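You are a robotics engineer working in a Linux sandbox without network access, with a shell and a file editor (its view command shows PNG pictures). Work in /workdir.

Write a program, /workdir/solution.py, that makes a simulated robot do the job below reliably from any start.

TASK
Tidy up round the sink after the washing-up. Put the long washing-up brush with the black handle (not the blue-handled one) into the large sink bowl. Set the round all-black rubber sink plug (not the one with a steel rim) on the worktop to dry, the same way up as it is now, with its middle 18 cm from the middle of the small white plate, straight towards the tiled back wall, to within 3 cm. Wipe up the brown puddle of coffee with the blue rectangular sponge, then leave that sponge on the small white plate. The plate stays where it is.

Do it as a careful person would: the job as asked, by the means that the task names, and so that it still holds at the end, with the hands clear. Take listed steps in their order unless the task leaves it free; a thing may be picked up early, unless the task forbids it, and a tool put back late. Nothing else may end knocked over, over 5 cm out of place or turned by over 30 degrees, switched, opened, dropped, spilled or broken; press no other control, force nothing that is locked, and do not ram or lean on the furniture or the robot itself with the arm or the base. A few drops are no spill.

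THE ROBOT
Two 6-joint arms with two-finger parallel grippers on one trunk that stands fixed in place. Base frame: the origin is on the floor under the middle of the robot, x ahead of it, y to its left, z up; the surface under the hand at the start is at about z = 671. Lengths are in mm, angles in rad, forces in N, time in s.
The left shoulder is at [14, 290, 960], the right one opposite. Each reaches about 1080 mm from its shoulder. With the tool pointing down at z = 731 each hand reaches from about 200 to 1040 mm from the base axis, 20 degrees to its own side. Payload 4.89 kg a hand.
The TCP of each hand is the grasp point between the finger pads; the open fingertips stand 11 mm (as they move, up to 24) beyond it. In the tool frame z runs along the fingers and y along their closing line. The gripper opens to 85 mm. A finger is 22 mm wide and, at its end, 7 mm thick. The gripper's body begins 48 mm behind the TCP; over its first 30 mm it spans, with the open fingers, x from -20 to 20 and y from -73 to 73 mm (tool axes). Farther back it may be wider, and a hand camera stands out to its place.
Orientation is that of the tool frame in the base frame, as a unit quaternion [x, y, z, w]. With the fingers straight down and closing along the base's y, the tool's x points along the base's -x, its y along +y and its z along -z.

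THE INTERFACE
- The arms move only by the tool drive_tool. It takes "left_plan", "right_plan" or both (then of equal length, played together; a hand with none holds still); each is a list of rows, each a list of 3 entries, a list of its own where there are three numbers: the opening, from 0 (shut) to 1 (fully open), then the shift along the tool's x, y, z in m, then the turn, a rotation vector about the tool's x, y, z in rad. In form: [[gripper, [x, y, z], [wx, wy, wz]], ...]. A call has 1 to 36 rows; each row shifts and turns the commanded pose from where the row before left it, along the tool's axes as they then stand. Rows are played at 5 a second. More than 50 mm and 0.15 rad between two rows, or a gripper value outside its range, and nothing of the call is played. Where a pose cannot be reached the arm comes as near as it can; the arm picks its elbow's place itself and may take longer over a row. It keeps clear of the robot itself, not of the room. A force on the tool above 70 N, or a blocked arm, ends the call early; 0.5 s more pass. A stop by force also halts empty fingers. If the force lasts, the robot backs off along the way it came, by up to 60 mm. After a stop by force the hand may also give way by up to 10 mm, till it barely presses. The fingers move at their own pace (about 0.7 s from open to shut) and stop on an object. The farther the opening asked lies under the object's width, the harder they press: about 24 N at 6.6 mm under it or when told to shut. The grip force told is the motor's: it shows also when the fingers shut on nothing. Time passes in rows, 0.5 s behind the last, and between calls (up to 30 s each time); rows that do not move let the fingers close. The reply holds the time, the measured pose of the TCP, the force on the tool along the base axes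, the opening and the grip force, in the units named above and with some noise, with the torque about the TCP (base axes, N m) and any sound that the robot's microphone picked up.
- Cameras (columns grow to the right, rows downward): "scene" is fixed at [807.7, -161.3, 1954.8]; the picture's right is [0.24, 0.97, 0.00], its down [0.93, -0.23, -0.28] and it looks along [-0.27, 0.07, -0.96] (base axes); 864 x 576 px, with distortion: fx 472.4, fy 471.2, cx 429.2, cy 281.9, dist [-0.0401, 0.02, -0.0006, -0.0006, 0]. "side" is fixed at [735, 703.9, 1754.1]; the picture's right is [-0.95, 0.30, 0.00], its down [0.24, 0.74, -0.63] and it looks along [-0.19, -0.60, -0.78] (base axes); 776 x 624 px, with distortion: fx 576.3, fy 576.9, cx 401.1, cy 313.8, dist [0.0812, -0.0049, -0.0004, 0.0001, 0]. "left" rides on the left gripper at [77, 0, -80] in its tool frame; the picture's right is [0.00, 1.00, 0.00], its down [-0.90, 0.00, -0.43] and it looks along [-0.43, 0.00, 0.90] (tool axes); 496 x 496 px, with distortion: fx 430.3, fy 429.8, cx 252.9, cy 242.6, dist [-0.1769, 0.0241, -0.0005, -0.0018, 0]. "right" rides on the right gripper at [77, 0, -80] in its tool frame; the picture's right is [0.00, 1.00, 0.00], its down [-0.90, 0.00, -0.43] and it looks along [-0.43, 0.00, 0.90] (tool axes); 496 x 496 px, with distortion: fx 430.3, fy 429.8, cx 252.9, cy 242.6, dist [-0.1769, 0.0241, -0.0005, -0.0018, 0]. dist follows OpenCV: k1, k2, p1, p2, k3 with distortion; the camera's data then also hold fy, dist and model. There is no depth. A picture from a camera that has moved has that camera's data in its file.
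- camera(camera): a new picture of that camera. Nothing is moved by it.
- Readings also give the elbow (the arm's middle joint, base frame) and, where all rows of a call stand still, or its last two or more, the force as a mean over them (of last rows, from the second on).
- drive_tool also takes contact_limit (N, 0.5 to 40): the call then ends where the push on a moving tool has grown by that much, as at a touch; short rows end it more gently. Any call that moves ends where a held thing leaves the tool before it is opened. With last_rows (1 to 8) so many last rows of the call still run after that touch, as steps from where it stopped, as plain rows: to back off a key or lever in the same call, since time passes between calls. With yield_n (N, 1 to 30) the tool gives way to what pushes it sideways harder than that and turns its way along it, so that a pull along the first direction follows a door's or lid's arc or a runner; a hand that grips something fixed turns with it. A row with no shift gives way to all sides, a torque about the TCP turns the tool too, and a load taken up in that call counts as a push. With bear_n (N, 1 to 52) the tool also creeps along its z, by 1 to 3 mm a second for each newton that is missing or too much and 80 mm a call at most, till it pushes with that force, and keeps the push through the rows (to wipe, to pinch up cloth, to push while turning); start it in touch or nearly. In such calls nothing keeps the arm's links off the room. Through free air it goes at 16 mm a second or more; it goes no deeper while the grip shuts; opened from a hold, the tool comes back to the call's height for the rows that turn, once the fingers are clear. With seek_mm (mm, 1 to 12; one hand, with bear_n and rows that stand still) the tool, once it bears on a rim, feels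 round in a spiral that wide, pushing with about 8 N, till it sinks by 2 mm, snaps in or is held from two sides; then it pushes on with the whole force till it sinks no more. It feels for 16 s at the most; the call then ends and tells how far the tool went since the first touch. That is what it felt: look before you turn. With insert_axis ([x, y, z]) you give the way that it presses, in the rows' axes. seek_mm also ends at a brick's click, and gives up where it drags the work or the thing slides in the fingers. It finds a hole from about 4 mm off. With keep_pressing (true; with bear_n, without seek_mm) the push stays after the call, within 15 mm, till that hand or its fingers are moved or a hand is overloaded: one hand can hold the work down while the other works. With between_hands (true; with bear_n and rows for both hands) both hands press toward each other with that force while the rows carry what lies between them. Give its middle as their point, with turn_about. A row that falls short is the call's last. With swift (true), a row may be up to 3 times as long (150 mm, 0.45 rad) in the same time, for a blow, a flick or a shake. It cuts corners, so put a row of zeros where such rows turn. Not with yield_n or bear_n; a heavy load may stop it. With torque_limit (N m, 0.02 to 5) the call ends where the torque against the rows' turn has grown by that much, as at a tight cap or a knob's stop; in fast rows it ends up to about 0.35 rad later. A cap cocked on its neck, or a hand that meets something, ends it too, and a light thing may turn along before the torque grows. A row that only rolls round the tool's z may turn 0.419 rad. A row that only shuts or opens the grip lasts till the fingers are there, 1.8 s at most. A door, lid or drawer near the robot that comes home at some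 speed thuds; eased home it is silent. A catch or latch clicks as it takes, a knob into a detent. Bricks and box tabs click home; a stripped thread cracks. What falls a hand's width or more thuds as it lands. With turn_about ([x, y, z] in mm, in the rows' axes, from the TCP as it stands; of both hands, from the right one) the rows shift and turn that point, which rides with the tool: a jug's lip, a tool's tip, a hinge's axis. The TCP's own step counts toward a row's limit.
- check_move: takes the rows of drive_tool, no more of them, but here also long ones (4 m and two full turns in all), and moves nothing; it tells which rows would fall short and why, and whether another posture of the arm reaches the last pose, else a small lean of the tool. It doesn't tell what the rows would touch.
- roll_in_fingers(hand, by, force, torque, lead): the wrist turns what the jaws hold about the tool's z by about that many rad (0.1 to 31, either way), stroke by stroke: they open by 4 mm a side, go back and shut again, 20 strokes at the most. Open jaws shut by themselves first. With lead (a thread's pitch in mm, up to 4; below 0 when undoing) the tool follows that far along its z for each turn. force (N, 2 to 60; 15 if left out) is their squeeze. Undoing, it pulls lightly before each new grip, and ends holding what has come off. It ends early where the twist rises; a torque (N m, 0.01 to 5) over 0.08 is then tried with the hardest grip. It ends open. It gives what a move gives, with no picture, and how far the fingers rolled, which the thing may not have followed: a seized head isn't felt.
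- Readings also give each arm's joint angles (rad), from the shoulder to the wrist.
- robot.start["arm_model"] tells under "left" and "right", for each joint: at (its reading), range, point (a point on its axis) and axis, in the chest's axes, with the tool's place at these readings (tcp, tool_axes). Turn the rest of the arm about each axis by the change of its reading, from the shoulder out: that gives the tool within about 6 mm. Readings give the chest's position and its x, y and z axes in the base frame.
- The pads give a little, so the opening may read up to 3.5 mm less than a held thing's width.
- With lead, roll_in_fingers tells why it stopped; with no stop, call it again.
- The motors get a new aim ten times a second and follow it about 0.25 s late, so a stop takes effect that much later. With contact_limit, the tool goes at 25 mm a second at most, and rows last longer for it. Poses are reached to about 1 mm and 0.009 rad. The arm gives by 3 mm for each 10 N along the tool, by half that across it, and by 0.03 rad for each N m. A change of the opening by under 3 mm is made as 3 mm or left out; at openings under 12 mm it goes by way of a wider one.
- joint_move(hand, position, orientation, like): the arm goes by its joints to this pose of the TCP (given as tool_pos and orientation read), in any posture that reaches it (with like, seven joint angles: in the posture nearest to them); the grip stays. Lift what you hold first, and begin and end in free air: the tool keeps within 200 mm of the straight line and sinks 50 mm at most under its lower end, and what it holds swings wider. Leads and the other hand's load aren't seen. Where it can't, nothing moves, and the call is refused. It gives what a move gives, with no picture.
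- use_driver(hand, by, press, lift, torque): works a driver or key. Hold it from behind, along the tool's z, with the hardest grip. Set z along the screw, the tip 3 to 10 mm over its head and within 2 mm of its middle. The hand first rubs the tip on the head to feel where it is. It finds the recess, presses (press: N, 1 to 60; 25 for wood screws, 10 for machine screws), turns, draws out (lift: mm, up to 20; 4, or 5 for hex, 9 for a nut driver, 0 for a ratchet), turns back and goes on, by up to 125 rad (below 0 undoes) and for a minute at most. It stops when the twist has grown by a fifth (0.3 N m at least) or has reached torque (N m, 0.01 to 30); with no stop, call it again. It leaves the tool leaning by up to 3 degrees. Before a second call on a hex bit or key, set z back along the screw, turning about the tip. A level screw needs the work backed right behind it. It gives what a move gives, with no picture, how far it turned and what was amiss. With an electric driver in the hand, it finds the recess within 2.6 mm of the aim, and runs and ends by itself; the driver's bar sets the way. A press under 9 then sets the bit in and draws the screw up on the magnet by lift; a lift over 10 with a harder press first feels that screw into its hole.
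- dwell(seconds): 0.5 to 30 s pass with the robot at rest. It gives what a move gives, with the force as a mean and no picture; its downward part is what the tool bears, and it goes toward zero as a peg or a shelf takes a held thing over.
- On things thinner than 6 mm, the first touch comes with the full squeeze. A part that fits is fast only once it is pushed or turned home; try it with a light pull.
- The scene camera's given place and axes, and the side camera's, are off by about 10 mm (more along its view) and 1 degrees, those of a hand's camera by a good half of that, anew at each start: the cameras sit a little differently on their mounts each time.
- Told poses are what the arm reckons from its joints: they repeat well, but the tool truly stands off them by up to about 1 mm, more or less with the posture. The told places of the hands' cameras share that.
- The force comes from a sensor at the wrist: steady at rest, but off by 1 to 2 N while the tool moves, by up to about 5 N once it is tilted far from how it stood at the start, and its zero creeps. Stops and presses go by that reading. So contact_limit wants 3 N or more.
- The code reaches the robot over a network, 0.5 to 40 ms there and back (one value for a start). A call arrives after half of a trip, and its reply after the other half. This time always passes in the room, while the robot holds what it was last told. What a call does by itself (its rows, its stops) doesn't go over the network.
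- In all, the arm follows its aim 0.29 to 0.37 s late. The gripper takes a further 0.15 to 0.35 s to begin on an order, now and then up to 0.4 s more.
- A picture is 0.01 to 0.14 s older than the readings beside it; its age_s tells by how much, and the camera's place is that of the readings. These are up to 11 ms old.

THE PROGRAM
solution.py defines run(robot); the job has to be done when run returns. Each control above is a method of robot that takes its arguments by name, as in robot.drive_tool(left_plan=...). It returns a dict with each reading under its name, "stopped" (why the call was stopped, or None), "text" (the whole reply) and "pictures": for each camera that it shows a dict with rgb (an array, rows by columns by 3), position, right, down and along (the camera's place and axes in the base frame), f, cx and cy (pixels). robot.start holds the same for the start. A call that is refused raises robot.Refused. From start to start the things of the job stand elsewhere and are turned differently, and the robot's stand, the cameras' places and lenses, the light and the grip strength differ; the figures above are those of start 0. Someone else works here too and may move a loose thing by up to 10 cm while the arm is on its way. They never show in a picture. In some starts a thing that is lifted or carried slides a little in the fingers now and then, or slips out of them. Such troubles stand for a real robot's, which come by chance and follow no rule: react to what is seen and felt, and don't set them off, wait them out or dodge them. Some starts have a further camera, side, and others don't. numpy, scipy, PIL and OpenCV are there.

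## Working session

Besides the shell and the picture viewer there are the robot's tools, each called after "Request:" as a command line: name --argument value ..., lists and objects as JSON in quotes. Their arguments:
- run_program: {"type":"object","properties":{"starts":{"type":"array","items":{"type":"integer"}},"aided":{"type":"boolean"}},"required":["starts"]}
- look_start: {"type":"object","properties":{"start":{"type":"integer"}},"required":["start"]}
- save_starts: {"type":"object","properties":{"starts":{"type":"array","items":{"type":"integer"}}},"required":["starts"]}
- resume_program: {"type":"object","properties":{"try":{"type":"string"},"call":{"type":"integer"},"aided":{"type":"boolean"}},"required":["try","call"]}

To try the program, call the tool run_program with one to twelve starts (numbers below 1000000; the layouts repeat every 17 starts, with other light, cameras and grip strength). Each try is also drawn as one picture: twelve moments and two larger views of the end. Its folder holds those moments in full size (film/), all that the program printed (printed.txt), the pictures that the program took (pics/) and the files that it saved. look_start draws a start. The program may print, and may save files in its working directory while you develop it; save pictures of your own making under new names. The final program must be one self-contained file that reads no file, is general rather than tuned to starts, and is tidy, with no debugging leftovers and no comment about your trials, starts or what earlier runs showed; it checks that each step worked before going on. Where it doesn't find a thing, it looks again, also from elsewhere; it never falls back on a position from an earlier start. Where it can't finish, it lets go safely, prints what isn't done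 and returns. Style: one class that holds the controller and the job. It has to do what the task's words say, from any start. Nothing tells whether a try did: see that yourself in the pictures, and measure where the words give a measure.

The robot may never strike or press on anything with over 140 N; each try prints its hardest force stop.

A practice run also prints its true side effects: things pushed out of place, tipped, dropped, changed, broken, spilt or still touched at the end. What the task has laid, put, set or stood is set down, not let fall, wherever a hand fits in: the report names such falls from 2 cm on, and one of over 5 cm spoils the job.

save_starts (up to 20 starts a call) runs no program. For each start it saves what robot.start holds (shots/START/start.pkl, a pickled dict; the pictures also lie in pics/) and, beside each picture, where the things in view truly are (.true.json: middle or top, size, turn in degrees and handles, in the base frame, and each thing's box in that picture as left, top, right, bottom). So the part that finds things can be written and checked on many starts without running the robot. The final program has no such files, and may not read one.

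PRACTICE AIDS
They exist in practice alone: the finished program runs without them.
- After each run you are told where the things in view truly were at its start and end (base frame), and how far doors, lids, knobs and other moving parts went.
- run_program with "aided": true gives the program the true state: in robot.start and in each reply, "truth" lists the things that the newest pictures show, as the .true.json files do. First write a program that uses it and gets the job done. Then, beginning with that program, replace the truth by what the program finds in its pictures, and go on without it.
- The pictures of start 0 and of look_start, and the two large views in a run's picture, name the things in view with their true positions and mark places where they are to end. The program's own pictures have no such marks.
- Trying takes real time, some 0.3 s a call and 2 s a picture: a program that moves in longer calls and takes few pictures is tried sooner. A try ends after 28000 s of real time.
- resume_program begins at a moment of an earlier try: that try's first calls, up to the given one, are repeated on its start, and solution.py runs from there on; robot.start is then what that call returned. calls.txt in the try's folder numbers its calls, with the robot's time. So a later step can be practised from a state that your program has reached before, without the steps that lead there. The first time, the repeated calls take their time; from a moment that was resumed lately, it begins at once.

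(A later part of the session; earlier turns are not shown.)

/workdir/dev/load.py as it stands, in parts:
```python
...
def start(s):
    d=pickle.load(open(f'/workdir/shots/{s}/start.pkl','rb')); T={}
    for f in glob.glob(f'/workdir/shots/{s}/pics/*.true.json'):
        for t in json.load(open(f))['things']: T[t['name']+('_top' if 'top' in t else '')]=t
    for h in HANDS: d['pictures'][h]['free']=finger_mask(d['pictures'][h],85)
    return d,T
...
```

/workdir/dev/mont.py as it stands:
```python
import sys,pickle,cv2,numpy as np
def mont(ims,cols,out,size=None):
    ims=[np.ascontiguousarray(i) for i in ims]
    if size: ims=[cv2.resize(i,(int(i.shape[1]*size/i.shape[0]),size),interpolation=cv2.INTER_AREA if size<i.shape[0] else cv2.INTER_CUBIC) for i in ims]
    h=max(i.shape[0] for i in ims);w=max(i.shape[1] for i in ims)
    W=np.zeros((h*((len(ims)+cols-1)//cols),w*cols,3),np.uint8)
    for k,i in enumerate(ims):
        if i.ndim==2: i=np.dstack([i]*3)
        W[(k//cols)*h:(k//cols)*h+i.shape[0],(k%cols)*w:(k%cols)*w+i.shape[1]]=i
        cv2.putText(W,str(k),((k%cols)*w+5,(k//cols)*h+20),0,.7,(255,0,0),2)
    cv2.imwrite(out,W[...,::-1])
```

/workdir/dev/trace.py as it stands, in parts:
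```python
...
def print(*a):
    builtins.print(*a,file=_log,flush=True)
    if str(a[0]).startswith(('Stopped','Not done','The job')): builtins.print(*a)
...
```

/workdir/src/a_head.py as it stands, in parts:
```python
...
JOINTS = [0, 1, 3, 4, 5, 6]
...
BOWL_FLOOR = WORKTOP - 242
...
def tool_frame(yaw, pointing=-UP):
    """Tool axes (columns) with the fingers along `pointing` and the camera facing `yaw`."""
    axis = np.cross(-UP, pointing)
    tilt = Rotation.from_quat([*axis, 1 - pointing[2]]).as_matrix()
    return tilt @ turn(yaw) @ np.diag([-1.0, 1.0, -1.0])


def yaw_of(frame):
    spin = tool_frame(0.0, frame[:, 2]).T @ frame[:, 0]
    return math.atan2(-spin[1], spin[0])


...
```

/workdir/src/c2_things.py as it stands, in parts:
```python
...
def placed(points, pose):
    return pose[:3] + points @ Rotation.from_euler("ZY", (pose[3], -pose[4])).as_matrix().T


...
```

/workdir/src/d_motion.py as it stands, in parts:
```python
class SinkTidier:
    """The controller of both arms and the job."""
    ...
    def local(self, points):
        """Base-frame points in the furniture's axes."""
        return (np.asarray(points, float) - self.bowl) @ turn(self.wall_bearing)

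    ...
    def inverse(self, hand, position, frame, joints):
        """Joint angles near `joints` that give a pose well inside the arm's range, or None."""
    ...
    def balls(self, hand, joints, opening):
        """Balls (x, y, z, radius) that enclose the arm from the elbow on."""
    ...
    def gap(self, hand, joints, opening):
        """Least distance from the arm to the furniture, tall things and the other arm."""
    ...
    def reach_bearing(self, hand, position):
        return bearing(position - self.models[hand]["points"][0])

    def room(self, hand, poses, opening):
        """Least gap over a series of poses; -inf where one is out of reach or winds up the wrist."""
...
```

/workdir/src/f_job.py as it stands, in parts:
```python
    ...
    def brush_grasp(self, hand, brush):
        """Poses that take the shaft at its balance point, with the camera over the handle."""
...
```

```bash
cd /workdir; head -c 29000 src/f_job.py
```

```text
    # ------------------------------------------------------------------------ handling

    def grasp_poses(self, position, frame, back):
        """Poses from `back` mm behind a grasp down to the grasp itself."""
        return [(position - frame[:, 2] * back * share, frame) for share in (1, 0.5, 0)]

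    def go_in(self, hand, name, pose, position, frame):
        """Feel the way to a grasp; backs out and gives False if the thing has been moved or
        something is in the way."""
        if self.is_at(hand, name, pose):
            if not self.slide(hand, position, frame, step=4.0, contact_limit=5):
                self.settle(hand, position, frame)
            if np.linalg.norm(self.pose(hand)[0] - position) < 3:
                return True
        self.back_out(hand)
        return False

    def feel_in(self, hand, position, frame, opening, ease):
        """Go to a grasp on the bowl's curved, shaded floor by touch: with the jaws wide open down
        till they meet something, then back by `ease`."""
        self.set_jaws(hand, opening)
        if not self.travel(hand, position - 55 * frame[:, 2], frame):
            return False
        self.slide(hand, position + 25 * frame[:, 2], frame, step=4.0, contact_limit=4)
        self.slide(hand, self.pose(hand)[0] - ease * frame[:, 2])
        return True

    def back_out(self, hand):
        position, frame = self.pose(hand)
        self.slide(hand, position - frame[:, 2] * 70)

    def take(self, hand, balls):
        """Note what a hand holds as balls (middle in the base frame, radius) round it."""
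        position, frame = self.pose(hand)
        self.load[hand] = np.array([(*(middle - position) @ frame, radius) for middle, radius in balls])

    def holds(self, hand):
        if self.opening[hand] > 0:
            return float(self.reading[hand + "_gripper_force"]) > 2.0
        return self.width(hand) > 5.0

    def carry(self, hand, position, frame):
        """Bring what a hand holds to a pose; False if it slipped out on the way."""
        for _ in range(3):
            if not self.holds(hand):
                return False
            if self.travel(hand, position, frame):
                return self.holds(hand)
        raise RuntimeError("the way is barred")

    def lower(self, hand, z):
        """Lower a hand till its load stands, which is expected with the TCP at z. A load that
        hangs askew touches sooner and is pressed level."""
        position = self.pose(hand)[0]
        if self.holds(hand) and position[2] > z + 90:
            self.slide(hand, at_height(position, z + 80), step=30.0)
        for limit in (4, 9, 14):
            touched = self.holds(hand) and self.slide(hand, at_height(position, z - 20), step=4.0,
                                                      contact_limit=limit)
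            if not touched or self.pose(hand)[0][2] < z + 14:
                break

    def let_go(self, hand, name, opening):
        """Open the jaws and draw back; remembers where the thing is to be looked for."""
        position = self.pose(hand)[0]
        self.seen[name] = at_height(position, BOWL_FLOOR if self.in_bowl(position, 20) else WORKTOP)
        self.load[hand] = None
        self.set_jaws(hand, opening)
        if position[2] < support(position) + 70:
            self.back_out(hand)

    def draw_clear(self, hand):
        """Move a lifted load away from whatever stands next to it, to where the way on to the
        bowl's middle is open."""
        start, opening = self.pose(hand), self.opening[hand]

        def merit(end):
            onward = [end] + self.line(hand, end, (self.place(0, 0, end[0][2]), end[1]), 50.0)
            return (self.room(hand, self.line(hand, start, end, 15.0), opening)
                    + 0.6 * min(self.room(hand, onward, opening), 2 * MARGIN)
                    - 0.1 * np.linalg.norm(self.local(end[0])[:2]))

        if self.holds(hand) and self.gap(hand, self.joints(hand), opening) < 2 * MARGIN:
            inward = bearing(self.bowl - start[0])
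            ends = [(start[0] + 75 * heading(inward + swing) + 25 * UP, start[1])
                    for swing in np.linspace(-1.75, 1.75, 15)]
            self.slide(hand, *max(ends, key=merit))

    # ------------------------------------------------------------------------ the brush

    def brush_grasp(self, hand, brush):
        """Poses that take the shaft at its balance point, with the camera over the handle."""
        point, along = placed(np.array([BRUSH_GRIP, 0, 0]), brush), brush[3]
        ahead = self.reach_bearing(hand, point)
        across = min((along + math.pi / 2, along - math.pi / 2), key=lambda a: abs(wrap(a - ahead)))
        leans = (0.44, 0.3, 0.55, 0.15, 0.0, -0.2) if support(point) == WORKTOP else BOWL_LEANS
        options = []
        for facing, lean in itertools.product((along, along + math.pi), leans):
            pointing = leaning(across, lean)
            closing = unit(np.cross(pointing, point - brush[:3]))
            closing *= np.sign(closing @ tool_frame(facing, pointing)[:, 1])
            frame = np.c_[np.cross(closing, pointing), closing, pointing]
            lowest = point[2] + FINGERTIP * pointing[2] - 25 * abs(closing[2])
            rise = max(0.0, support(point) + 4 - lowest)
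            options.append(self.grasp_poses(point + pointing * rise / pointing[2], frame, 90))
        return self.choose(hand, options, 36.0, wanted=MARGIN + 3)

    def measure_brush(self, hand, brush, hover):
        """The brush's pose from two close views, or None if it is no longer there."""
        position, frame = hover
        position = position - 20 * frame[:, 2] - 40 * heading(brush[3]) * np.sign(-frame[:, 0] @ heading(brush[3]))
        aside = [[(position - 30 * frame[:, 2] + 20 * UP + side * 45 * frame[:, 1], frame)] for side in (1, -1)]
        pictures = []
        for view in (self.choose(hand, aside, FULL_OPENING, wanted=100), [(position, frame)]):
            if view is None or not self.travel(hand, *view[0]):
                return None
            pictures.append(self.shoot(hand))
        fit = recognise(pictures, "brush", brush, 0.4)
        return None if fit is None else fit[0]

    def pick_brush(self, hand, brush):
        """Take the brush and lift it; gives how high the TCP stood over its support, or None."""
        if support(brush) == BOWL_FLOOR:
            brush = np.r_[at_height(brush, BOWL_FLOOR + 15), brush[3], 0]
        poses = self.brush_grasp(hand, brush)
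        if poses is None:
            raise RuntimeError("the brush is out of reach")
        if support(brush) == BOWL_FLOOR:
            astride = self.feel_in(hand, *poses[2], 44.0, 3)
        else:
            brush = self.measure_brush(hand, brush, poses[0])
            poses = None if brush is None else self.brush_grasp(hand, brush)
            self.set_jaws(hand, 36.0)
            astride = poses and self.travel(hand, *poses[1]) and self.go_in(hand, "brush", brush, *poses[2])
        if not astride:
            return None
        self.set_jaws(hand, 0.0)
        position, frame = self.pose(hand)
        if not 7 < self.width(hand) < 30:
            self.let_go(hand, "brush", 36.0)
            return None
        middles = placed(np.array([(-95, 0, 0), (-50, 0, 0), (0, 0, 0), (105, 0, 0), (180, -15, -25)]), brush)
        self.take(hand, zip(middles, (13, 13, 13, 13, 34)))
        self.slide(hand, position + 40 * UP - 8 * frame[:, 2] * (1, 1, 0), step=12.0)
        return position[2] - support(position)

    def brush_berth(self, hand, height):
        """Poses that lay the held brush on the bowl's floor, in front of the drain."""
        frame = self.pose(hand)[1]
        along = bearing(frame @ (self.load[hand][3, :3] - self.load[hand][0, :3]))
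        spins = [wrap(self.wall_bearing + side * math.pi / 2 + skew - along)
                 for side in (1, -1) for skew in (0.1, 0.35, -0.2)]
        heights = (WORKTOP + 90, WORKTOP - 20, WORKTOP - 110, BOWL_FLOOR + height + 45)
        options = [[(self.place(x, 0, z), turn(spin) @ attitude) for z in heights]
                   for spin in sorted(spins, key=abs) for attitude in (frame, tool_frame(yaw_of(frame)))
                   for x in (-65, -45)]
        berth = self.choose(hand, options, self.width(hand), wanted=MARGIN + 3)
        if berth is None:
            raise RuntimeError("there is no way down into the bowl")
        return berth

    def put_brush_in_bowl(self):
        """A brush that slipped into the bowl is taken up again and set down."""
        hand = "right"
        for _ in range(9):
            brush = self.find("brush")
            if support(brush) == BOWL_FLOOR and self.brush_laid:
                return
            height = self.pick_brush(hand, brush)
            if height is None:
                continue
            self.draw_clear(hand)
            if support(brush) == WORKTOP and self.holds(hand):
                self.carry(hand, *self.brush_berth(hand, height)[0])
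            self.lower(hand, BOWL_FLOOR + height)
            self.brush_laid = self.holds(hand)
            self.let_go(hand, "brush", 45.0)
        raise RuntimeError("the brush could not be picked up and kept hold of")

    # ------------------------------------------------------------------------ the plug

    def rim_grip(self, centre, towards, lean, side):
        """The pose that pinches the near rim of a plug whose foot stands at `centre`."""
        pointing = leaning(towards, lean)
        tip = centre - 33 * heading(towards) + (16 - 7 * math.sin(lean)) * UP
        return tip - FINGERTIP * pointing, tool_frame(towards + side * math.pi / 2, pointing)

    def best_rim_grip(self, hand, centre, leans, sides=(1, -1), preferred=0.0):
        """The most natural way to hold a plug at a place, (towards, lean, side), or None."""
        ahead = self.reach_bearing(hand, centre)
        swings = sorted(np.arange(-10, 11) * 0.3, key=lambda swing: abs(wrap(swing - preferred)))
        grips = [(ahead + swing, lean, side) for lean in leans for swing in swings for side in sides]
        options = [self.grasp_poses(*self.rim_grip(centre, *grip), 70) for grip in grips]
        poses = self.choose(hand, options, 28.0, wanted=MARGIN + 4)
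        return next((grip for grip, option in zip(grips, options) if option is poses), None)

    def close_in_on_plug(self, hand, plug, grip):
        """Bring the fingers astride the rim of a plug on the worktop, by close views."""
        position, frame = self.rim_grip(plug[:3], *grip)
        self.set_jaws(hand, FULL_OPENING)
        if not self.travel(hand, position - 110 * frame[:, 2] + 15 * heading(grip[0]), frame):
            return False
        fit = recognise([self.shoot(hand)], "plug", plug)
        if fit is None:
            return False
        position, frame = self.rim_grip(fit[0][:3], *grip)
        self.set_jaws(hand, 28.0)
        return (self.travel(hand, position - 35 * frame[:, 2], frame)
                and self.go_in(hand, "plug", fit[0], position, frame))

    def pick_plug(self, hand, plug, swing):
        """Take the plug by its rim and lift it; gives the grip's lean and side, or None. In the
        bowl, `swing` sets the side to come from."""
        if support(plug) == WORKTOP:
            grip = self.best_rim_grip(hand, plug[:3], (0.52, 0.38, 0.15))
            astride = grip and self.close_in_on_plug(hand, plug, grip)
        else:
            grip = self.best_rim_grip(hand, plug[:3], (0.35, 0.5, 0.15), preferred=swing)
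            astride = grip and self.feel_in(hand, *self.rim_grip(plug[:3], *grip), 42.0, 6)
        if grip is None:
            raise RuntimeError("the plug is out of reach")
        if not astride:
            return None
        self.set_jaws(hand, 0.0)
        if not 8 < self.width(hand) < 18:
            self.let_go(hand, "plug", 28.0)
            return None
        position, frame = self.pose(hand)
        middle = position + FINGERTIP * frame[:, 2] + 33 * heading(grip[0])
        self.take(hand, [(middle + 25 * heading(k * math.pi / 3), 20) for k in range(6)])
        self.slide(hand, position + 45 * UP - 12 * frame[:, 2] * (1, 1, 0), step=12.0)
        return grip[1:]

    def plug_berth(self, hand, goal, lean, side):
        """The pose that sets the plug down at its goal, or else where the other hand can go on."""
        for spot in [goal] + [self.place(x, y) for x, y in ((50, 380), (30, 340), (80, 440))]:
            load, self.load[hand] = self.load[hand], None
            grip = self.best_rim_grip(hand, spot, (lean,), (side,))
            self.load[hand] = load
            if grip is not None:
                position, frame = self.rim_grip(spot, *grip)
                if self.route(hand, position + 45 * UP, frame) is not None:
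                    return position, frame
        raise RuntimeError("there is no room to set the plug down")

    def put_plug_behind_plate(self):
        self.find("plate")
        for attempt in range(12):
            plug = self.find("plug")
            goal = self.seen["plate"] + PLUG_TO_PLATE * heading(self.wall_bearing)
            if np.linalg.norm(plug[:3] - goal) < 12:
                if shows_dome(self.last_picture, plug):
                    raise RuntimeError("the plug lies upside down")
                return
            hand = self.nearer_hand(plug[:3])
            self.park(other_than(hand))
            grip = self.pick_plug(hand, plug, 2.4 * attempt)
            if grip is None:
                continue
            self.draw_clear(hand)
            if self.holds(hand):
                position, frame = self.plug_berth(hand, goal, *grip)
                if self.carry(hand, position + 45 * UP, frame):
                    self.lower(hand, position[2])
            self.let_go(hand, "plug", 28.0)
        raise RuntimeError("the plug could not be set in its place")

    # ------------------------------------------------------------------------ the sponge

    def pick_sponge(self, hand):
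        """Take the sponge across its width and lift it."""
        for _ in range(6):
            sponge = self.find("sponge")
            facings = sorted((sponge[3], sponge[3] + math.pi),
                             key=lambda a: abs(wrap(a - self.wall_bearing + math.pi / 2)))
            self.park(other_than(hand))
            poses = self.choose(hand, [self.grasp_poses(sponge[:3] + SPONGE_GRIP * UP, tool_frame(facing), 110)
                                       for facing in facings], FULL_OPENING, wanted=MARGIN)
            if poses is None:
                raise RuntimeError("the sponge is out of reach")
            self.set_jaws(hand, FULL_OPENING)
            fit = recognise([self.shoot(hand)], "sponge", sponge) if self.travel(hand, *poses[0]) else None
            if fit is None:
                continue
            sponge, facing = fit[0], yaw_of(poses[0][1])
            frame = tool_frame(facing + wrap(2 * (sponge[3] - facing)) / 2)
            position = at_height(sponge, max(sponge[2], support(sponge[:3])) + SPONGE_GRIP)
            self.slide(hand, position + 35 * UP, frame)
            if not self.go_in(hand, "sponge", sponge, position, frame):
                continue
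            self.set_jaws(hand, 42.0)
            self.take(hand, [(position + frame @ (x, y, 14), 12) for x in (-30, 30) for y in (-18, 18)])
            self.slide(hand, position + 50 * UP, step=15.0)
            if self.holds(hand):
                return
            self.let_go(hand, "sponge", FULL_OPENING)
        raise RuntimeError("the sponge could not be picked up")

    def strokes(self, coffee):
        """Corners of overlapping strokes over the coffee, towards the wall and back, clear of
        the plate."""
        local = self.local(coffee)
        low, high = local.min(0), local.max(0)
        inset = min(SPONGE_SIZE[0] / 2 - 20, (high[1] - low[1]) / 2)
        first, last = low[1] + inset, high[1] - inset
        lanes = np.linspace(first, last, math.ceil((last - first) / 35) + 1)
        ends = [low[0] - 25, high[0] + 25]
        corners = np.array([self.place(x, y) for k, y in enumerate(lanes)
                            for x in (ends[::-1] if k % 2 else ends)])
        away = corners - self.seen["plate"]
        too_near = np.maximum(PLATE_RADIUS + 55 - np.linalg.norm(away, axis=1, keepdims=True), 0)
        return corners + too_near * unit(away)

    def wipe(self, hand, coffee):
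        """Wipe over the coffee and lift the sponge again; False if it slipped out."""
        corners = self.strokes(coffee)
        frame = tool_frame(min((self.wall_bearing + math.pi / 2, self.wall_bearing - math.pi / 2),
                               key=lambda a: abs(wrap(a - yaw_of(self.pose(hand)[1])))))
        if not self.carry(hand, corners[0] + (SPONGE_GRIP + 45) * UP, frame):
            return False
        self.lower(hand, WORKTOP + SPONGE_GRIP)
        for corner in corners[1:]:
            z = self.pose(hand)[0][2]
            if not self.holds(hand) or self.slide(hand, at_height(corner, z), frame, step=14.0, bear_n=5):
                break
        self.slide(hand, self.pose(hand)[0] + 55 * UP, step=15.0)
        return self.holds(hand)

    def coffee_left(self, hand):
        """The points in and round the puddle's place that are still brown."""
        centre = self.puddle.mean(0)
        grid = level_grid(centre, 150, 1.5, WORKTOP)
        reach = np.linalg.norm(self.puddle - centre, axis=1).max() + 30
        place = (np.linalg.norm(grid - centre, axis=2) < reach) & self.open_worktop(grid)
        for swing in (0.0, 1.2, -1.2):
            picture = self.look(hand, centre, 340, self.wall_bearing + swing)
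            if picture is not None:
                brown, seen = brown_patches(picture, grid, self.open_worktop(grid))
                if seen[place].mean() > 0.97:
                    return grid[shrink(brown, 2) & place]
        raise RuntimeError("the puddle's place could not be seen")

    def over_plate(self, hand):
        """Bring the sponge over the plate; False if it slipped out."""
        height = (PLATE_FLOOR + SPONGE_GRIP + 45) * UP
        return self.carry(hand, self.seen["plate"] + height, tool_frame(yaw_of(self.pose(hand)[1])))

    def wipe_up_coffee(self):
        hand = "left"
        if self.puddle is None:
            coffee = self.puddle = self.find("coffee")
        else:
            coffee = self.coffee_left(hand)
        for _ in range(7):
            if len(coffee) < 10:
                return
            self.park(other_than(hand))
            if self.load[hand] is None:
                self.pick_sponge(hand)
            if self.wipe(hand, coffee) and self.over_plate(hand):
                coffee = self.coffee_left(other_than(hand))
            else:
                self.let_go(hand, "sponge", FULL_OPENING)
        raise RuntimeError("some coffee is left")

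    def put_sponge_on_plate(self):
        hand = "left"
        for _ in range(6):
            if self.load[hand] is None:
                if np.linalg.norm((self.find("sponge") - self.find("plate"))[:2]) < 30:
                    return
                self.pick_sponge(hand)
            if self.over_plate(hand):
                self.lower(hand, WORKTOP + PLATE_FLOOR + SPONGE_GRIP)
            self.let_go(hand, "sponge", FULL_OPENING)
        raise RuntimeError("the sponge could not be laid on the plate")

    # ------------------------------------------------------------------------ the job

    def come_to_rest(self):
        """Set down whatever is still held and draw both hands back."""
        for hand in HANDS:
            if self.load[hand] is not None:
                if self.holds(hand):
                    self.travel(hand, self.place(0, 400, WORKTOP + 90), self.pose(hand)[1])
                    position = self.pose(hand)[0]
                    floor = BOWL_FLOOR if self.in_bowl(position) else WORKTOP
                    self.slide(hand, at_height(position, floor + 10), step=4.0, contact_limit=4)
                self.let_go(hand, "load", FULL_OPENING if self.opening[hand] else 30.0)
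            self.park(hand)

    def attempt(self, step):
        """Carry out a step; gives what stopped it, or None."""
        try:
            step()
        except (RuntimeError, self.robot.Refused) as reason:
            return str(reason)
        return None

    def run(self):
        """Each step begins and ends by looking, so a second round checks that all still holds."""
        steps = {"put the brush into the large bowl": self.put_brush_in_bowl,
                 "set the plug behind the plate": self.put_plug_behind_plate,
                 "wipe up the coffee": self.wipe_up_coffee,
                 "leave the sponge on the plate": self.put_sponge_on_plate}
        troubles = dict.fromkeys(steps, self.attempt(self.survey))
        if not any(troubles.values()):
            for name, step in 2 * list(steps.items()):
                troubles[name] = self.attempt(step)
                if troubles[name]:
                    self.attempt(self.come_to_rest)
            self.attempt(self.come_to_rest)
        undone = [f"{name} ({trouble})" for name, trouble in troubles.items() if trouble]
        print(f"Not done: {'; '.join(undone)}." if undone else "The job is done.")


def run(robot):
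    SinkTidier(robot).run()
```

```bash
cd /workdir; cat dev/trace.py dev/drops.py dev/faults.py dev/mk.sh dev/mkd.sh dev/tr.sh dev/load.py dev/brief.py; ls runs | tail -20; ls runs/015_start18
```

```text
import pickle, time, builtins
_log=open('trace.txt','w')
def print(*a):
    builtins.print(*a,file=_log,flush=True)
    if str(a[0]).startswith(('Stopped','Not done','The job')): builtins.print(*a)
_Base = SinkTidier
_recognise=recognise
def recognise(pictures,name,guess,*a):
    import sys
    r=_recognise(pictures,name,guess,*a); who=sys._getframe(1).f_code.co_name
    if who!='detect': print('  FIT',who,name,None if r is None else (r[0].round(2).tolist(),round(r[1],2)))
    return r
class Traced(_Base):
    shots = []
    last = {}
    def note(self, r):
        for t in r.get('truth') or []:
            if 'centre' in t and t['name'] in ('dish brush','rubber stopper','blue sponge','side plate','lid','pan brush','brush dish'):
                c=np.array(t['centre']); o=self.last.get(t['name'])
                if o is None or np.linalg.norm(c-o['centre'])>4: print('   TRUTH',t['name'],t['centre'],t.get('yaw'),t.get('tilt'),t.get('foot_top_z'),'t',self.reading['clock'])
                self.last[t['name']]=t
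    def shoot(self, hand):
        cam=self.robot.camera; got={}
        class P:
            def __getattr__(s,k): return getattr(rob,k)
            def camera(s,**k): got.update(cam(**k)); return got
        rob=self.robot; self.robot=P()
        p=super().shoot(hand); self.robot=rob; self.note(got)
        import sys
        p['truth']=got.get('truth'); p['all']=dict(self.last); p['hand']=hand; p['tool']=self.pose(hand); p['w']=self.width(hand)
        p['bowl']=self.bowl; p['wall']=self.wall_bearing; p['load']=self.load[hand] is not None; p['clock']=self.reading['clock']
        f=sys._getframe(1); names=[]
        while f and len(names)<4: names.append(f.f_code.co_name); f=f.f_back
        p['why']=names; print('  shot',len(self.shots),hand,names[:2]); self.shots.append(p); return p
    def play(self, hand, poses, **o):
        r=super().play(hand,poses,**o); p=self.pose(hand)[0]
        print(f"  {self.reading['clock']} {hand[0]} n={len(poses)} to",poses[-1][0].round().astype(int),'err',(p-poses[-1][0]).round(1),'yaw',round(math.degrees(yaw_of(poses[-1][1]))),'w',self.width(hand),self.reading[hand+'_gripper_force'],'F',self.reading[hand+'_ft_force'],'gap',None if self.bowl is None else round(self.gap(hand,self.joints(hand),self.opening[hand])),o or '',('STOP '+r[:110]) if r else '',[ (k,v) for k,v in self.reading.items() if 'sound' in k or 'heard' in k or 'microphone' in k] or '')
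        self.note(self.reading); return r
    def set_jaws(self, hand, opening):
        o=self.opening[hand]; super().set_jaws(hand,opening)
        if o!=self.opening[hand]: print('  jaws',hand,opening,'->',self.width(hand),self.reading[hand+'_gripper_force'])
    def survey(self):
        super().survey()
        for h in HANDS: print(h,"mount",self.mount[h][:3].round(1),np.degrees(self.mount[h][3:]).round(2))
        print("bowl",self.bowl.round(1),round(math.degrees(self.wall_bearing),2))
    def find(self,name):
        r=super().find(name); print('  FOUND',name,r.round(2) if r.ndim==1 else (len(r),r.min(0).round(),r.max(0).round())); return r
    def coffee_left(self,hand):
        r=super().coffee_left(hand); print('  COFFEE left',len(r)); return r
    def attempt(self,step):
        r=super().attempt(step)
        if r: print('  TROUBLE',step.__name__,r)
        return r
    def run(self):
        self.note(self.robot.start)
        try: super().run()
        finally:
            print('cpu',round(time.process_time()))
            pickle.dump([dict(p,rgb=cv2.imencode('.png',p['rgb'])[1],free=cv2.imencode('.png',p['free'])[1]) for p in self.shots],open('shots.pkl','wb'))
SinkTidier = Traced


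import random
_B3 = SinkTidier
class Drops(_B3):
    """Repeated drops of one thing over the bowl, each followed by the normal recovery."""
    def drop(self, hand, to, frame):
        poses = self.route(hand, to, frame)
        if poses is None: poses=[self.pose(hand)]*3
        n = max(1, round(self.rnd.uniform(0.15, 0.9) * len(poses)))
        if n > 2: self.play(hand, poses[:n - 2])
        self.opening[hand] = 30.0
        self.play(hand, poses[max(0, n - 2):n + 1])
        self.reading = self.robot.dwell(seconds=2.0)
        print('  INJECTED drop', self.pose(hand)[0].round())
    def rounds(self):
        self.rnd = rnd = random.Random(int(np.asarray(self.robot.start['pictures']['scene']['rgb']).sum()))
        self.survey(); hand='right'
        if WHAT == 'brush':
            for k in range(COUNT):
                for _ in range(4):
                    h = self.pick_brush(hand, self.find('brush'))
                    if h: break
                self.draw_clear(hand)
                f = tool_frame(yaw_of(self.pose(hand)[1]))
                if k: self.travel(hand, self.place(0,0,800), tool_frame(1.8)); self.travel(hand, self.place(150, 20, 1010), tool_frame(1.8)); f=tool_frame(1.8)
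                self.drop(hand, self.place(-65,0,1000), f); self.let_go(hand,'brush',45.); self.brush_laid=False
                t0=self.reading['clock']; r=self.attempt(self.put_brush_in_bowl)
                print('RESULT',k,r,round(self.reading['clock']-t0))
                if r: break
        else:
            self.put_brush_in_bowl(); self.find('plate')
            for k in range(COUNT):
                self.park('left')
                for _ in range(4):
                    g = self.pick_plug(hand, self.find('plug') , 0)
                    if g: break
                    self.park('left')
                self.draw_clear(hand)
                if k: self.travel(hand, self.place(160,30,1012), tool_frame(0.8,leaning(-0.75,0.52)))
                self.drop(hand, self.place(60,200,1005), tool_frame(1.5,leaning(-0.05,0.52))); self.let_go(hand,'plug',28.)
                self.seen['plate']=self.place(-130,380); find=self.find; self.find=lambda n: None if n=='plate' else find(n)
                t0=self.reading['clock']; r=self.attempt(self.put_plug_behind_plate); self.find=find
                print('RESULT',k,r,round(self.reading['clock']-t0))
                if r: break
    def run(self):
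        try: self.attempt(self.rounds)
        finally: pickle.dump([dict(p,rgb=cv2.imencode('.png',p['rgb'])[1],free=cv2.imencode('.png',p['free'])[1]) for p in self.shots],open('shots.pkl','wb'))
SinkTidier = Drops


FAULTS = FAULT_LIST
_B2 = SinkTidier
class Faulty(_B2):
    def __init__(self, robot):
        super().__init__(robot)
        import random
        rnd = random.Random(int(np.asarray(robot.start['pictures']['scene']['rgb']).sum()))
        self.faults = [(n, rnd.uniform(a, b)) for n, a, b in FAULTS]
        print('FAULTS', self.faults)
    def carry(self, hand, position, frame):
        import sys
        who = sys._getframe(1).f_code.co_name
        for f in self.faults:
            if f[0] in who and self.holds(hand):
                self.faults.remove(f)
                poses = self.route(hand, position, frame)
                n = max(1, round(f[1] * len(poses)))
                o = self.opening[hand]
                if n > 2: self.play(hand, poses[:n - 2])
                self.opening[hand] = 30.0 if o == 0 else 85.0
                self.play(hand, poses[max(0, n - 2):n + 2])
                self.set_jaws(hand, o)
                self.reading = self.robot.dwell(seconds=1.0)
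                print('  INJECTED drop', f, self.pose(hand)[0].round())
                return False
        return super().carry(hand, position, frame)
SinkTidier = Faulty
#!/bin/bash
cd /workdir
if [ -z "$1" ]; then cat src/*.py dev/trace.py > solution.py
else (cat src/*.py dev/trace.py; sed "s/FAULT_LIST/$1/" dev/faults.py) > solution.py; fi
python -c "import ast;ast.parse(open('solution.py').read())"
#!/bin/bash
cd /workdir; (cat src/*.py dev/trace.py; echo "WHAT='$1'; COUNT=$2"; cat dev/drops.py) > solution.py; python -c "import ast;ast.parse(open('solution.py').read())"
#!/bin/bash
# run, from-pattern, n lines
awk -v p="$2" '$0~p{f=1} f' /workdir/runs/$1/trace.txt | grep -v "^  shot\|jaws .* 85" | sed 's/stopped in row/row/; s/err //; s/{.contact_limit.: /{/; s/(right hand)://; s/(left hand)://; s/the force on the tool changed.*/force/;s/  */ /g' | cut -c1-150 | head -$3
import glob,pickle,json,sys,time
sys.path.insert(0,'/workdir/dev')
from mont import mont
import cv2, numpy as np
for f in sorted(glob.glob('/workdir/src/[abc]*.py')): exec(compile(open(f).read(),f,'exec'))
def start(s):
    d=pickle.load(open(f'/workdir/shots/{s}/start.pkl','rb')); T={}
    for f in glob.glob(f'/workdir/shots/{s}/pics/*.true.json'):
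        for t in json.load(open(f))['things']: T[t['name']+('_top' if 'top' in t else '')]=t
    for h in HANDS: d['pictures'][h]['free']=finger_mask(d['pictures'][h],85)
    return d,T
def shots(run):
    out=[]
    for i,p in enumerate(pickle.load(open(f'/workdir/runs/{run}/shots.pkl','rb'))):
        p['rgb']=cv2.imdecode(p['rgb'],cv2.IMREAD_UNCHANGED); p['free']=cv2.imdecode(p['free'],cv2.IMREAD_UNCHANGED); p['id']=f'{run}#{i}'; out.append(p)
    return out
def runs(pat='0*'): 
    import os
    return [os.path.basename(os.path.dirname(f)) for f in sorted(glob.glob(f'/workdir/runs/{pat}/shots.pkl')) if int(os.path.basename(os.path.dirname(f))[:3])>=6]
def tr(p,n): return next((t for t in p['truth'] or [] if t['name']==n and 'centre' in t),None)
def draw(p,thing,pose,half=65,label='',mid=(0,0,10),size=260):
    c=placed(np.array([mid],float),pose)[0]
    u=project(p,c); d=np.linalg.norm(c-p['position']); h=max(8,int(half*p['f']/d))
    im=cv2.getRectSubPix(p['rgb'],(2*h+1,2*h+1),tuple(map(float,np.clip(u,0,495)))); im=(255*(im/255.)**0.6).astype(np.uint8); u=np.clip(u,0,495)
    k=size/(2*h+1); im=cv2.resize(im,(size,size),interpolation=cv2.INTER_CUBIC)
    for body,_ in thing:
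        for q in project(p,placed(outline(p,body,pose)[0],pose)): cv2.circle(im,tuple(((q-u+h+.5)*k).astype(int).tolist()),1,(0,255,0),-1)
    cv2.putText(im,label,(2,size-6),0,.45,(255,255,0),1); return im
import re,os
_shots=shots
def shots(run):
    S=_shots(run); f=f'/workdir/runs/{run}/trace.txt'
    txt=open(f if os.path.exists(f) else f'/workdir/runs/{run}/printed.txt').read(); M={}
    for h,a,b in re.findall(r"(\w+) mount \[(.*?)\] \[(.*?)\]",txt): M[h]=np.r_[np.array(a.split(),float),np.radians(np.array(b.split(),float))]
    for p in S:
        p['cal']='calibrate' not in p['why'] and 'survey' not in p['why']
        if p['cal'] and not p['load'] and int(run[:3])<=8: p['free']=finger_mask(p,p['w'],M[p['hand']])
    return S
def tidier(p):
    src=''.join(open(f).read() for f in sorted(glob.glob('/workdir/src/[d-z]*.py')))
    if 'SinkTidier' not in globals(): exec(compile(src,'cls','exec'),globals())
    s=SinkTidier.__new__(SinkTidier); s.bowl=p['bowl']; s.wall_bearing=p['wall']; s.plate=None; s.seen={}; return s
import sys,re,glob
for d in sys.argv[1:]:
    f=glob.glob(d+'/trace.txt') or glob.glob(d+'/printed.txt')
    L=open(f[0]).read().splitlines()
    print('==',d)
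    out=[]
    for l in L:
        m=re.match(r"\s+TRUTH (.*?) \[(.*?)\] (\S+) (\S+) (.*) t ([\d.]+)",l)
        if m and float(m[6])>20 and m[1] in ('dish brush','rubber stopper'): out.append(f"{m[1][0]}({m[2].replace('.0','').replace(' ','')})^{m[4]}")
        elif m and float(m[6])>20 and m[1]!='blue sponge': out.append(l.strip()[6:60])
        elif l.startswith(('Stopped','Not')): out.append(l)
    print(' '.join(out))
012_start19
012_start20
012_start21
012_start22
013_start12
013_start13
013_start15
013_start29
013_start30
013_start31
013_start32
013_start33
013_start34
013_start5
013_start7
013_start9
015_start17
015_start18
015_start19
015_start32
calls.txt
film
film.png
pics
printed.txt
shots.pkl
solution.py
trace.txt
```

```bash
cd /workdir; for s in 17 18 19 32; do echo == $s; tail -12 runs/015_start$s/trace.txt | cut -c1-220; done
```

```text
== 17
   TRUTH dish brush [582.0, -349.0, 679.0] -110.0 171 [644.0, 715.0] t 235.2
  jaws right 45.0 -> 45.1 0.1
  237.9 r n=3 to [ 592 -354  756] err [-1.1  0.3 -0.3] yaw 49 w 45.1 0.1 F [0.2, 0.1, 0.1] gap 46   
  jaws right 85.0 -> 85.1 0.0
  241.9 r n=9 to [ 531 -354 1048] err [-0.2 -1.6 -0.3] yaw 0 w 85.1 0.0 F [0.7, -0.3, -0.1] gap 145   
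  shot 22 right ['look', 'find']
  FOUND brush [ 5.5190e+02 -3.9444e+02  6.9037e+02  8.5000e-01 -3.0000e-01]
RESULT 2 None 35
  244.7 r n=3 to [ 491 -395 1070] err [ 0.  -0.1  0.6] yaw 0 w 85.1 0.0 F [1.1, -0.2, 0.3] gap 139   
  shot 23 right ['look', 'find']
  FOUND brush [ 5.4642e+02 -3.9781e+02  6.9818e+02  8.9000e-01 -1.6000e-01]
  TROUBLE rounds the brush is out of reach
== 18
  129.4 r n=4 to [ 800 -218 1007] err [ 0.2  0.5 -0.3] yaw 103 w 13.6 19.5 F [0.1, 0.7, -0.8] gap 41   
   TRUTH dish brush [809.0, -219.0, 1014.0] -96.0 7 [976.0, 1051.0] t 129.4
  131.5 r n=3 to [ 690 -244 1003] err [0.6 0.3 0.3] yaw 103 w 30.4 0.0 F [-0.3, -0.1, 0.2] gap 61   [('heard', 'thud')]
   TRUTH dish brush [722.0, -310.0, 681.0] -127.0 88 [599.0, 764.0] t 131.5
  INJECTED drop [ 691. -243. 1003.]
  jaws right 45.0 -> 45.5 0.0
  jaws right 85.0 -> 85.0 0.1
  141.7 r n=17 to [ 630 -243 1048] err [0.4 0.5 0.5] yaw 0 w 85.0 0.1 F [-0.3, -0.1, -0.2] gap 115   
  shot 17 right ['look', 'find']
  FOUND brush [ 6.8442e+02 -3.5145e+02  6.9497e+02  1.0700e+00 -8.0000e-02]
  TROUBLE put_brush_in_bowl the brush is out of reach
RESULT 1 the brush is out of reach 6
== 19
   TRUTH dish brush [670.0, -229.0, 984.0] -93.0 15 [925.0, 1044.0] t 482.1
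  483.5 r n=3 to [ 551 -254 1001] err [ 0.  -1.2  0.9] yaw 103 w 30.5 0.1 F [0.1, -0.6, -0.8] gap 74   [('heard', 'thud')]
   TRUTH dish brush [532.0, -301.0, 686.0] -86.0 154 [642.0, 731.0] t 483.5
  INJECTED drop [ 551. -255. 1002.]
  jaws right 45.0 -> 45.1 0.1
  jaws right 85.0 -> 85.2 0.0
  492.9 r n=17 to [ 490 -255 1048] err [ 0.2 -0.3 -0.4] yaw 0 w 85.2 0.1 F [0.3, 0.3, -0.5] gap 145   
   TRUTH dish brush [556.0, -302.0, 678.0] -88.0 171 [644.0, 712.0] t 492.9
  shot 34 right ['look', 'find']
  FOUND brush [ 5.4578e+02 -3.5636e+02  6.8599e+02  1.2400e+00 -1.7000e-01]
  TROUBLE put_brush_in_bowl the brush is out of reach
RESULT 6 the brush is out of reach 6
== 32
   TRUTH dish brush [812.0, -172.0, 1005.0] -86.0 89 [915.0, 1096.0] t 193.6
  195.0 r n=3 to [ 750 -167 1007] err [ 0.1 -0.3  0.1] yaw 103 w 30.4 0.1 F [0.9, -0.5, -0.2] gap 39   [('heard', 'thud')]
   TRUTH dish brush [622.0, -286.0, 687.0] -29.0 157 [614.0, 760.0] t 195.0
  INJECTED drop [ 751. -167. 1007.]
  jaws right 45.0 -> 45.4 0.1
  jaws right 85.0 -> 85.1 0.1
  204.4 r n=17 to [ 690 -167 1048] err [-0.2  0.5  1.3] yaw 0 w 85.1 0.0 F [0.0, -0.9, 0.0] gap 42   
   TRUTH dish brush [619.0, -284.0, 680.0] -23.0 170 [643.0, 716.0] t 204.4
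  shot 20 right ['look', 'find']
  FOUND brush [ 7.3727e+02 -3.7014e+02  7.0200e+02  5.6000e+00  1.5000e-01]
  TROUBLE put_brush_in_bowl the brush is out of reach
RESULT 2 the brush is out of reach 6
```

```bash
cd /workdir; cat /tmp/b.py; ls shots; grep -E "^bowl" runs/015_*/trace.txt
```

```text
exec(open('/workdir/dev/load.py').read())
exec(''.join(open(f).read() for f in sorted(glob.glob('/workdir/src/[d-z]*.py'))))
class R: pass
r=R(); r.start=pickle.load(open('/workdir/shots/32/start.pkl','rb'))
s=SinkTidier(r); S=shots('013_start32'); s.bowl=S[12]['bowl']; s.wall_bearing=S[12]['wall']
s.reading=dict(r.start)
def put(h,p,f):
    s.reading[h+'_tool_pos']=p; s.reading[h+'_orientation']=Rotation.from_matrix(f).as_quat()
    j=s.inverse(h,np.array(p,float),f,s.models[h]['at'].copy()); a=np.zeros(7); a[JOINTS]=j; s.reading[h+'_joint angles']=a
put('left',(350,430,1240),tool_frame(0))
brush=np.array([890.22, -145.27, 940.01, 1.89, 0.16])
poses=s.brush_grasp('right',brush); put('right',*poses[2]); s.reading['right_gripper_width']=12.5; s.opening['right']=0
middles = placed(np.array([(-95, 0, 0), (-50, 0, 0), (0, 0, 0), (105, 0, 0), (180, -15, -25)]), brush)
s.take('right', zip(middles, (13, 13, 13, 13, 34)))
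put('right',(868,-168,1015),poses[2][1])
print(s.models['right']['at'],s.models['right']['range'].T, s.joints('right'))
room=s.room
def rr(h,p,o):
    v=room(h,p,o); print(p[0][0].round(),round(math.degrees(yaw_of(p[0][1]))),p[0][1][2,2].round(2),round(v,1),[round(room(h,[q],o),1) for q in p]); return v
pass
try: s.brush_berth('right',39)
except Exception as e: print(e)
s.room=room
b=s.brush_berth('right',39)[0]
print('gap',s.gap('right',s.joints('right'),0))
def rr(h,p,o):
    v=room(h,p,o); print(len(p),round(v,1),[round(max(-99,room(h,[q],o))) for q in p][:14]); return v
pass
print(s.route('right',*b) is None)
print(s.local(s.balls('right',s.joints('right'),0)[-12:,:3]).round())
import inspect,textwrap
src=open('/workdir/src/d_motion.py').read(); a=src.index('    def gap('); e=src.index('    def reach_bearing')
exec(textwrap.dedent(src[a:e]).replace('def gap','def why').replace('return float((np.min(distances, axis=0) - balls[:, 3]).min())','D=np.array(distances)-balls[:,3]; return [(tuple(map(int,np.unravel_index(i,D.shape))),round(D.flat[i])) for i in np.argsort(D,axis=None)[:3]]'))
j=s.joints('right'); print('WHY',why(s,'right',j,0))
for p,f in s.line('right',s.pose('right'),b,40.)[:3]:
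    j=s.inverse('right',p,f,j); print('WHY',p.round(),why(s,'right',j,0))
print('WHY',s.local(s.balls('right',s.joints('right'),0)[[0,11,12,16,17,21,22,27],:3]).round().tolist())
0
1
10
11
12
13
14
15
16
2
3
32
4
5
6
7
8
9
runs/015_start17/trace.txt:bowl [ 629.3 -313.8    0. ] 0.21
runs/015_start18/trace.txt:bowl [ 681.1 -261.8    0. ] -0.43
runs/015_start19/trace.txt:bowl [ 579.4 -262.8    0. ] -0.06
runs/015_start32/trace.txt:bowl [ 631.9 -212.5    0. ] -0.14
```

```bash
mkdir -p /workdir/dev; cat > /workdir/dev/off.py <<'EOF'
exec(open('/workdir/dev/load.py').read())
exec(''.join(open(f).read() for f in sorted(glob.glob('/workdir/src/[d-z]*.py'))))
import textwrap
class R: pass
def make(bowl,wall=0.0):
    r=R(); r.start=pickle.load(open('/workdir/shots/32/start.pkl','rb'))
    s=SinkTidier(r); s.bowl=np.array([*bowl[:2],0.]); s.wall_bearing=wall; s.reading=dict(r.start)
    put(s,'left',(350,430,1240),tool_frame(0)); return s
def put(s,h,p,f):
    s.reading[h+'_tool_pos']=p; s.reading[h+'_orientation']=Rotation.from_matrix(f).as_quat()
    j=s.inverse(h,np.array(p,float),f,s.models[h]['at'].copy()); a=np.zeros(7); a[JOINTS]=j; s.reading[h+'_joint angles']=a
_src=open('/workdir/src/d_motion.py').read(); _a=_src.index('    def gap('); _e=_src.index('    def reach_bearing')
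exec(textwrap.dedent(_src[_a:_e]).replace('def gap','def why').replace('return float((np.min(distances, axis=0) - balls[:, 3]).min())','D=np.array(distances)-balls[:,3]; return [(tuple(map(int,np.unravel_index(i,D.shape))),round(D.flat[i])) for i in np.argsort(D,axis=None)[:2]]'))
def explain(s,h,poses,o):
    m=s.models[h]; j=m['at'].copy(); j[0]+=(s.reach_bearing(h,poses[0][0])-s.reach_bearing(h,m['tcp']))*m['axes'][0,2]; out=[]
    for p,f in poses:
        j=s.inverse(h,p,f,j)
        if j is None: return out+['unreachable']
        out.append(why(s,h,j,o))
    return out
EOF
cat > /tmp/c.py <<'EOF'
exec(open('/workdir/dev/off.py').read())
for bowl,b in (((629.3,-313.8),(546,-398,.89)),((681,-262),(684,-351,1.07)),((579,-263),(546,-356,1.24)),((632,-212),(737,-370,5.6))):
    s=make(bowl); brush=np.array([b[0],b[1],BOWL_FLOOR+15,b[2],0]); print('==',s.local(brush[:3]).round(), s.local(placed(np.array([58,0,0]),brush)).round())
    def ch(h,opts,o,wanted):
        for p in opts: print(round(math.degrees(yaw_of(p[0][1]))),p[0][1][:,2].round(2),round(max(-99,s.room(h,p,o))),explain(s,h,p,o)[-1])
    s.choose=ch; s.brush_grasp('right',brush)
EOF
cd /workdir; python /tmp/c.py
```

```text
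== [-83. -84. 683.] [-47. -39. 683.]
51 [ 0. -0. -1.] -11 [((0, 12), -11), ((0, 11), 5)]
51 [ 0.15 -0.13 -0.98] -26 [((0, 12), -26), ((0, 11), -15)]
51 [-0.15  0.13 -0.98] 0 [((0, 12), 0), ((0, 11), 11)]
51 [ 0.3  -0.25 -0.92] -50 [((0, 17), -50), ((0, 12), -44)]
51 [-0.3   0.25 -0.92] 6 [((0, 12), 6), ((0, 11), 7)]
51 [ 0.44 -0.36 -0.83] -88 [((0, 17), -88), ((0, 16), -74)]
51 [-0.44  0.36 -0.83] 1 [((0, 13), 3), ((0, 11), 3)]
-129 [ 0. -0. -1.] -11 [((0, 12), -11), ((0, 11), 5)]
-129 [ 0.15 -0.13 -0.98] -26 [((0, 12), -26), ((0, 11), -15)]
-129 [-0.15  0.13 -0.98] 0 [((0, 12), 0), ((0, 11), 11)]
-129 [ 0.3  -0.25 -0.92] -50 [((0, 17), -50), ((0, 12), -44)]
-129 [-0.3   0.25 -0.92] 6 [((0, 12), 6), ((0, 11), 7)]
-129 [ 0.44 -0.36 -0.83] -88 [((0, 17), -88), ((0, 16), -74)]
-129 [-0.44  0.36 -0.83] 3 [((0, 13), 3), ((0, 11), 3)]
== [  3. -89. 683.] [ 31. -38. 683.]
61 [ 0. -0. -1.] -7 [((0, 12), -7), ((0, 11), 14)]
61 [ 0.17 -0.1  -0.98] 4 [((0, 12), 4), ((1, 31), 27)]
61 [-0.17  0.1  -0.98] 0 [((0, 12), 0), ((0, 11), 9)]
61 [ 0.34 -0.19 -0.92] 5 [((0, 17), 7), ((0, 12), 12)]
61 [-0.34  0.19 -0.92] 7 [((0, 12), 7), ((0, 11), 8)]
61 [ 0.5  -0.27 -0.83] -53 [((0, 17), -33), ((0, 9), -11)]
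61 [-0.5   0.27 -0.83] -5 [((0, 13), 3), ((0, 11), 3)]
-119 [ 0. -0. -1.] -7 [((0, 12), -7), ((0, 11), 14)]
-119 [ 0.17 -0.1  -0.98] 4 [((0, 12), 4), ((1, 34), 27)]
-119 [-0.17  0.1  -0.98] 0 [((0, 12), 0), ((0, 11), 9)]
-119 [ 0.34 -0.19 -0.92] 5 [((0, 17), 7), ((0, 12), 12)]
-119 [-0.34  0.19 -0.92] 7 [((0, 12), 7), ((0, 11), 8)]
-119 [ 0.5  -0.27 -0.83] -53 [((0, 17), -33), ((0, 9), -11)]
-119 [-0.5   0.27 -0.83] -5 [((0, 13), 3), ((0, 11), 3)]
== [-33. -93. 683.] [-14. -38. 683.]
71 [ 0. -0. -1.] -6 [((0, 12), -6), ((0, 11), 14)]
71 [ 0.19 -0.06 -0.98] -18 [((0, 12), -18), ((0, 11), 1)]
71 [-0.19  0.06 -0.98] 3 [((0, 12), 3), ((0, 11), 15)]
71 [ 0.37 -0.13 -0.92] -45 [((0, 17), -45), ((0, 12), -37)]
71 [-0.37  0.13 -0.92] 9 [((0, 12), 9), ((0, 11), 14)]
71 [ 0.53 -0.18 -0.83] -87 [((0, 17), -87), ((0, 16), -63)]
71 [-0.53  0.18 -0.83] 5 [((0, 12), 5), ((0, 11), 6)]
-109 [ 0. -0. -1.] -6 [((0, 12), -6), ((0, 11), 14)]
-109 [ 0.19 -0.06 -0.98] -18 [((0, 12), -18), ((0, 11), 1)]
-109 [-0.19  0.06 -0.98] 3 [((0, 12), 3), ((0, 11), 15)]
-109 [ 0.37 -0.13 -0.92] -45 [((0, 17), -45), ((0, 12), -37)]
-109 [-0.37  0.13 -0.92] 9 [((0, 12), 9), ((0, 11), 14)]
-109 [ 0.53 -0.18 -0.83] -87 [((0, 17), -87), ((0, 16), -63)]
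-109 [-0.53  0.18 -0.83] 5 [((0, 12), 5), ((0, 11), 6)]
== [ 105. -158.  683.] [ 150. -195.  683.]
-39 [ 0.  0. -1.] -55 [((0, 27), -55), ((0, 26), -54)]
-39 [ 0.13  0.15 -0.98] -68 [((0, 22), -67), ((0, 23), -66)]
-39 [-0.13 -0.15 -0.98] -48 [((0, 27), -48), ((0, 26), -47)]
-39 [ 0.25  0.3  -0.92] -90 [((0, 22), -89), ((0, 23), -86)]
-39 [-0.25 -0.3  -0.92] -45 [((0, 27), -45), ((0, 26), -44)]
-39 [ 0.36  0.44 -0.83] -99 [((0, 22), -112), ((0, 23), -110)]
-39 [-0.36 -0.44 -0.83] -60 [((0, 22), -50), ((0, 23), -49)]
141 [ 0.  0. -1.] -99 [((0, 28), -122), ((0, 27), -55)]
141 [ 0.13  0.15 -0.98] -99 [((0, 28), -128), ((0, 22), -67)]
141 [-0.13 -0.15 -0.98] -99 [((0, 28), -117), ((0, 27), -48)]
141 [ 0.25  0.3  -0.92] -99 [((0, 28), -136), ((0, 22), -88)]
141 [-0.25 -0.3  -0.92] -99 [((0, 28), -115), ((0, 27), -45)]
141 [ 0.36  0.44 -0.83] -99 unreachable
141 [-0.36 -0.44 -0.83] -99 [((0, 28), -116), ((0, 22), -51)]
```

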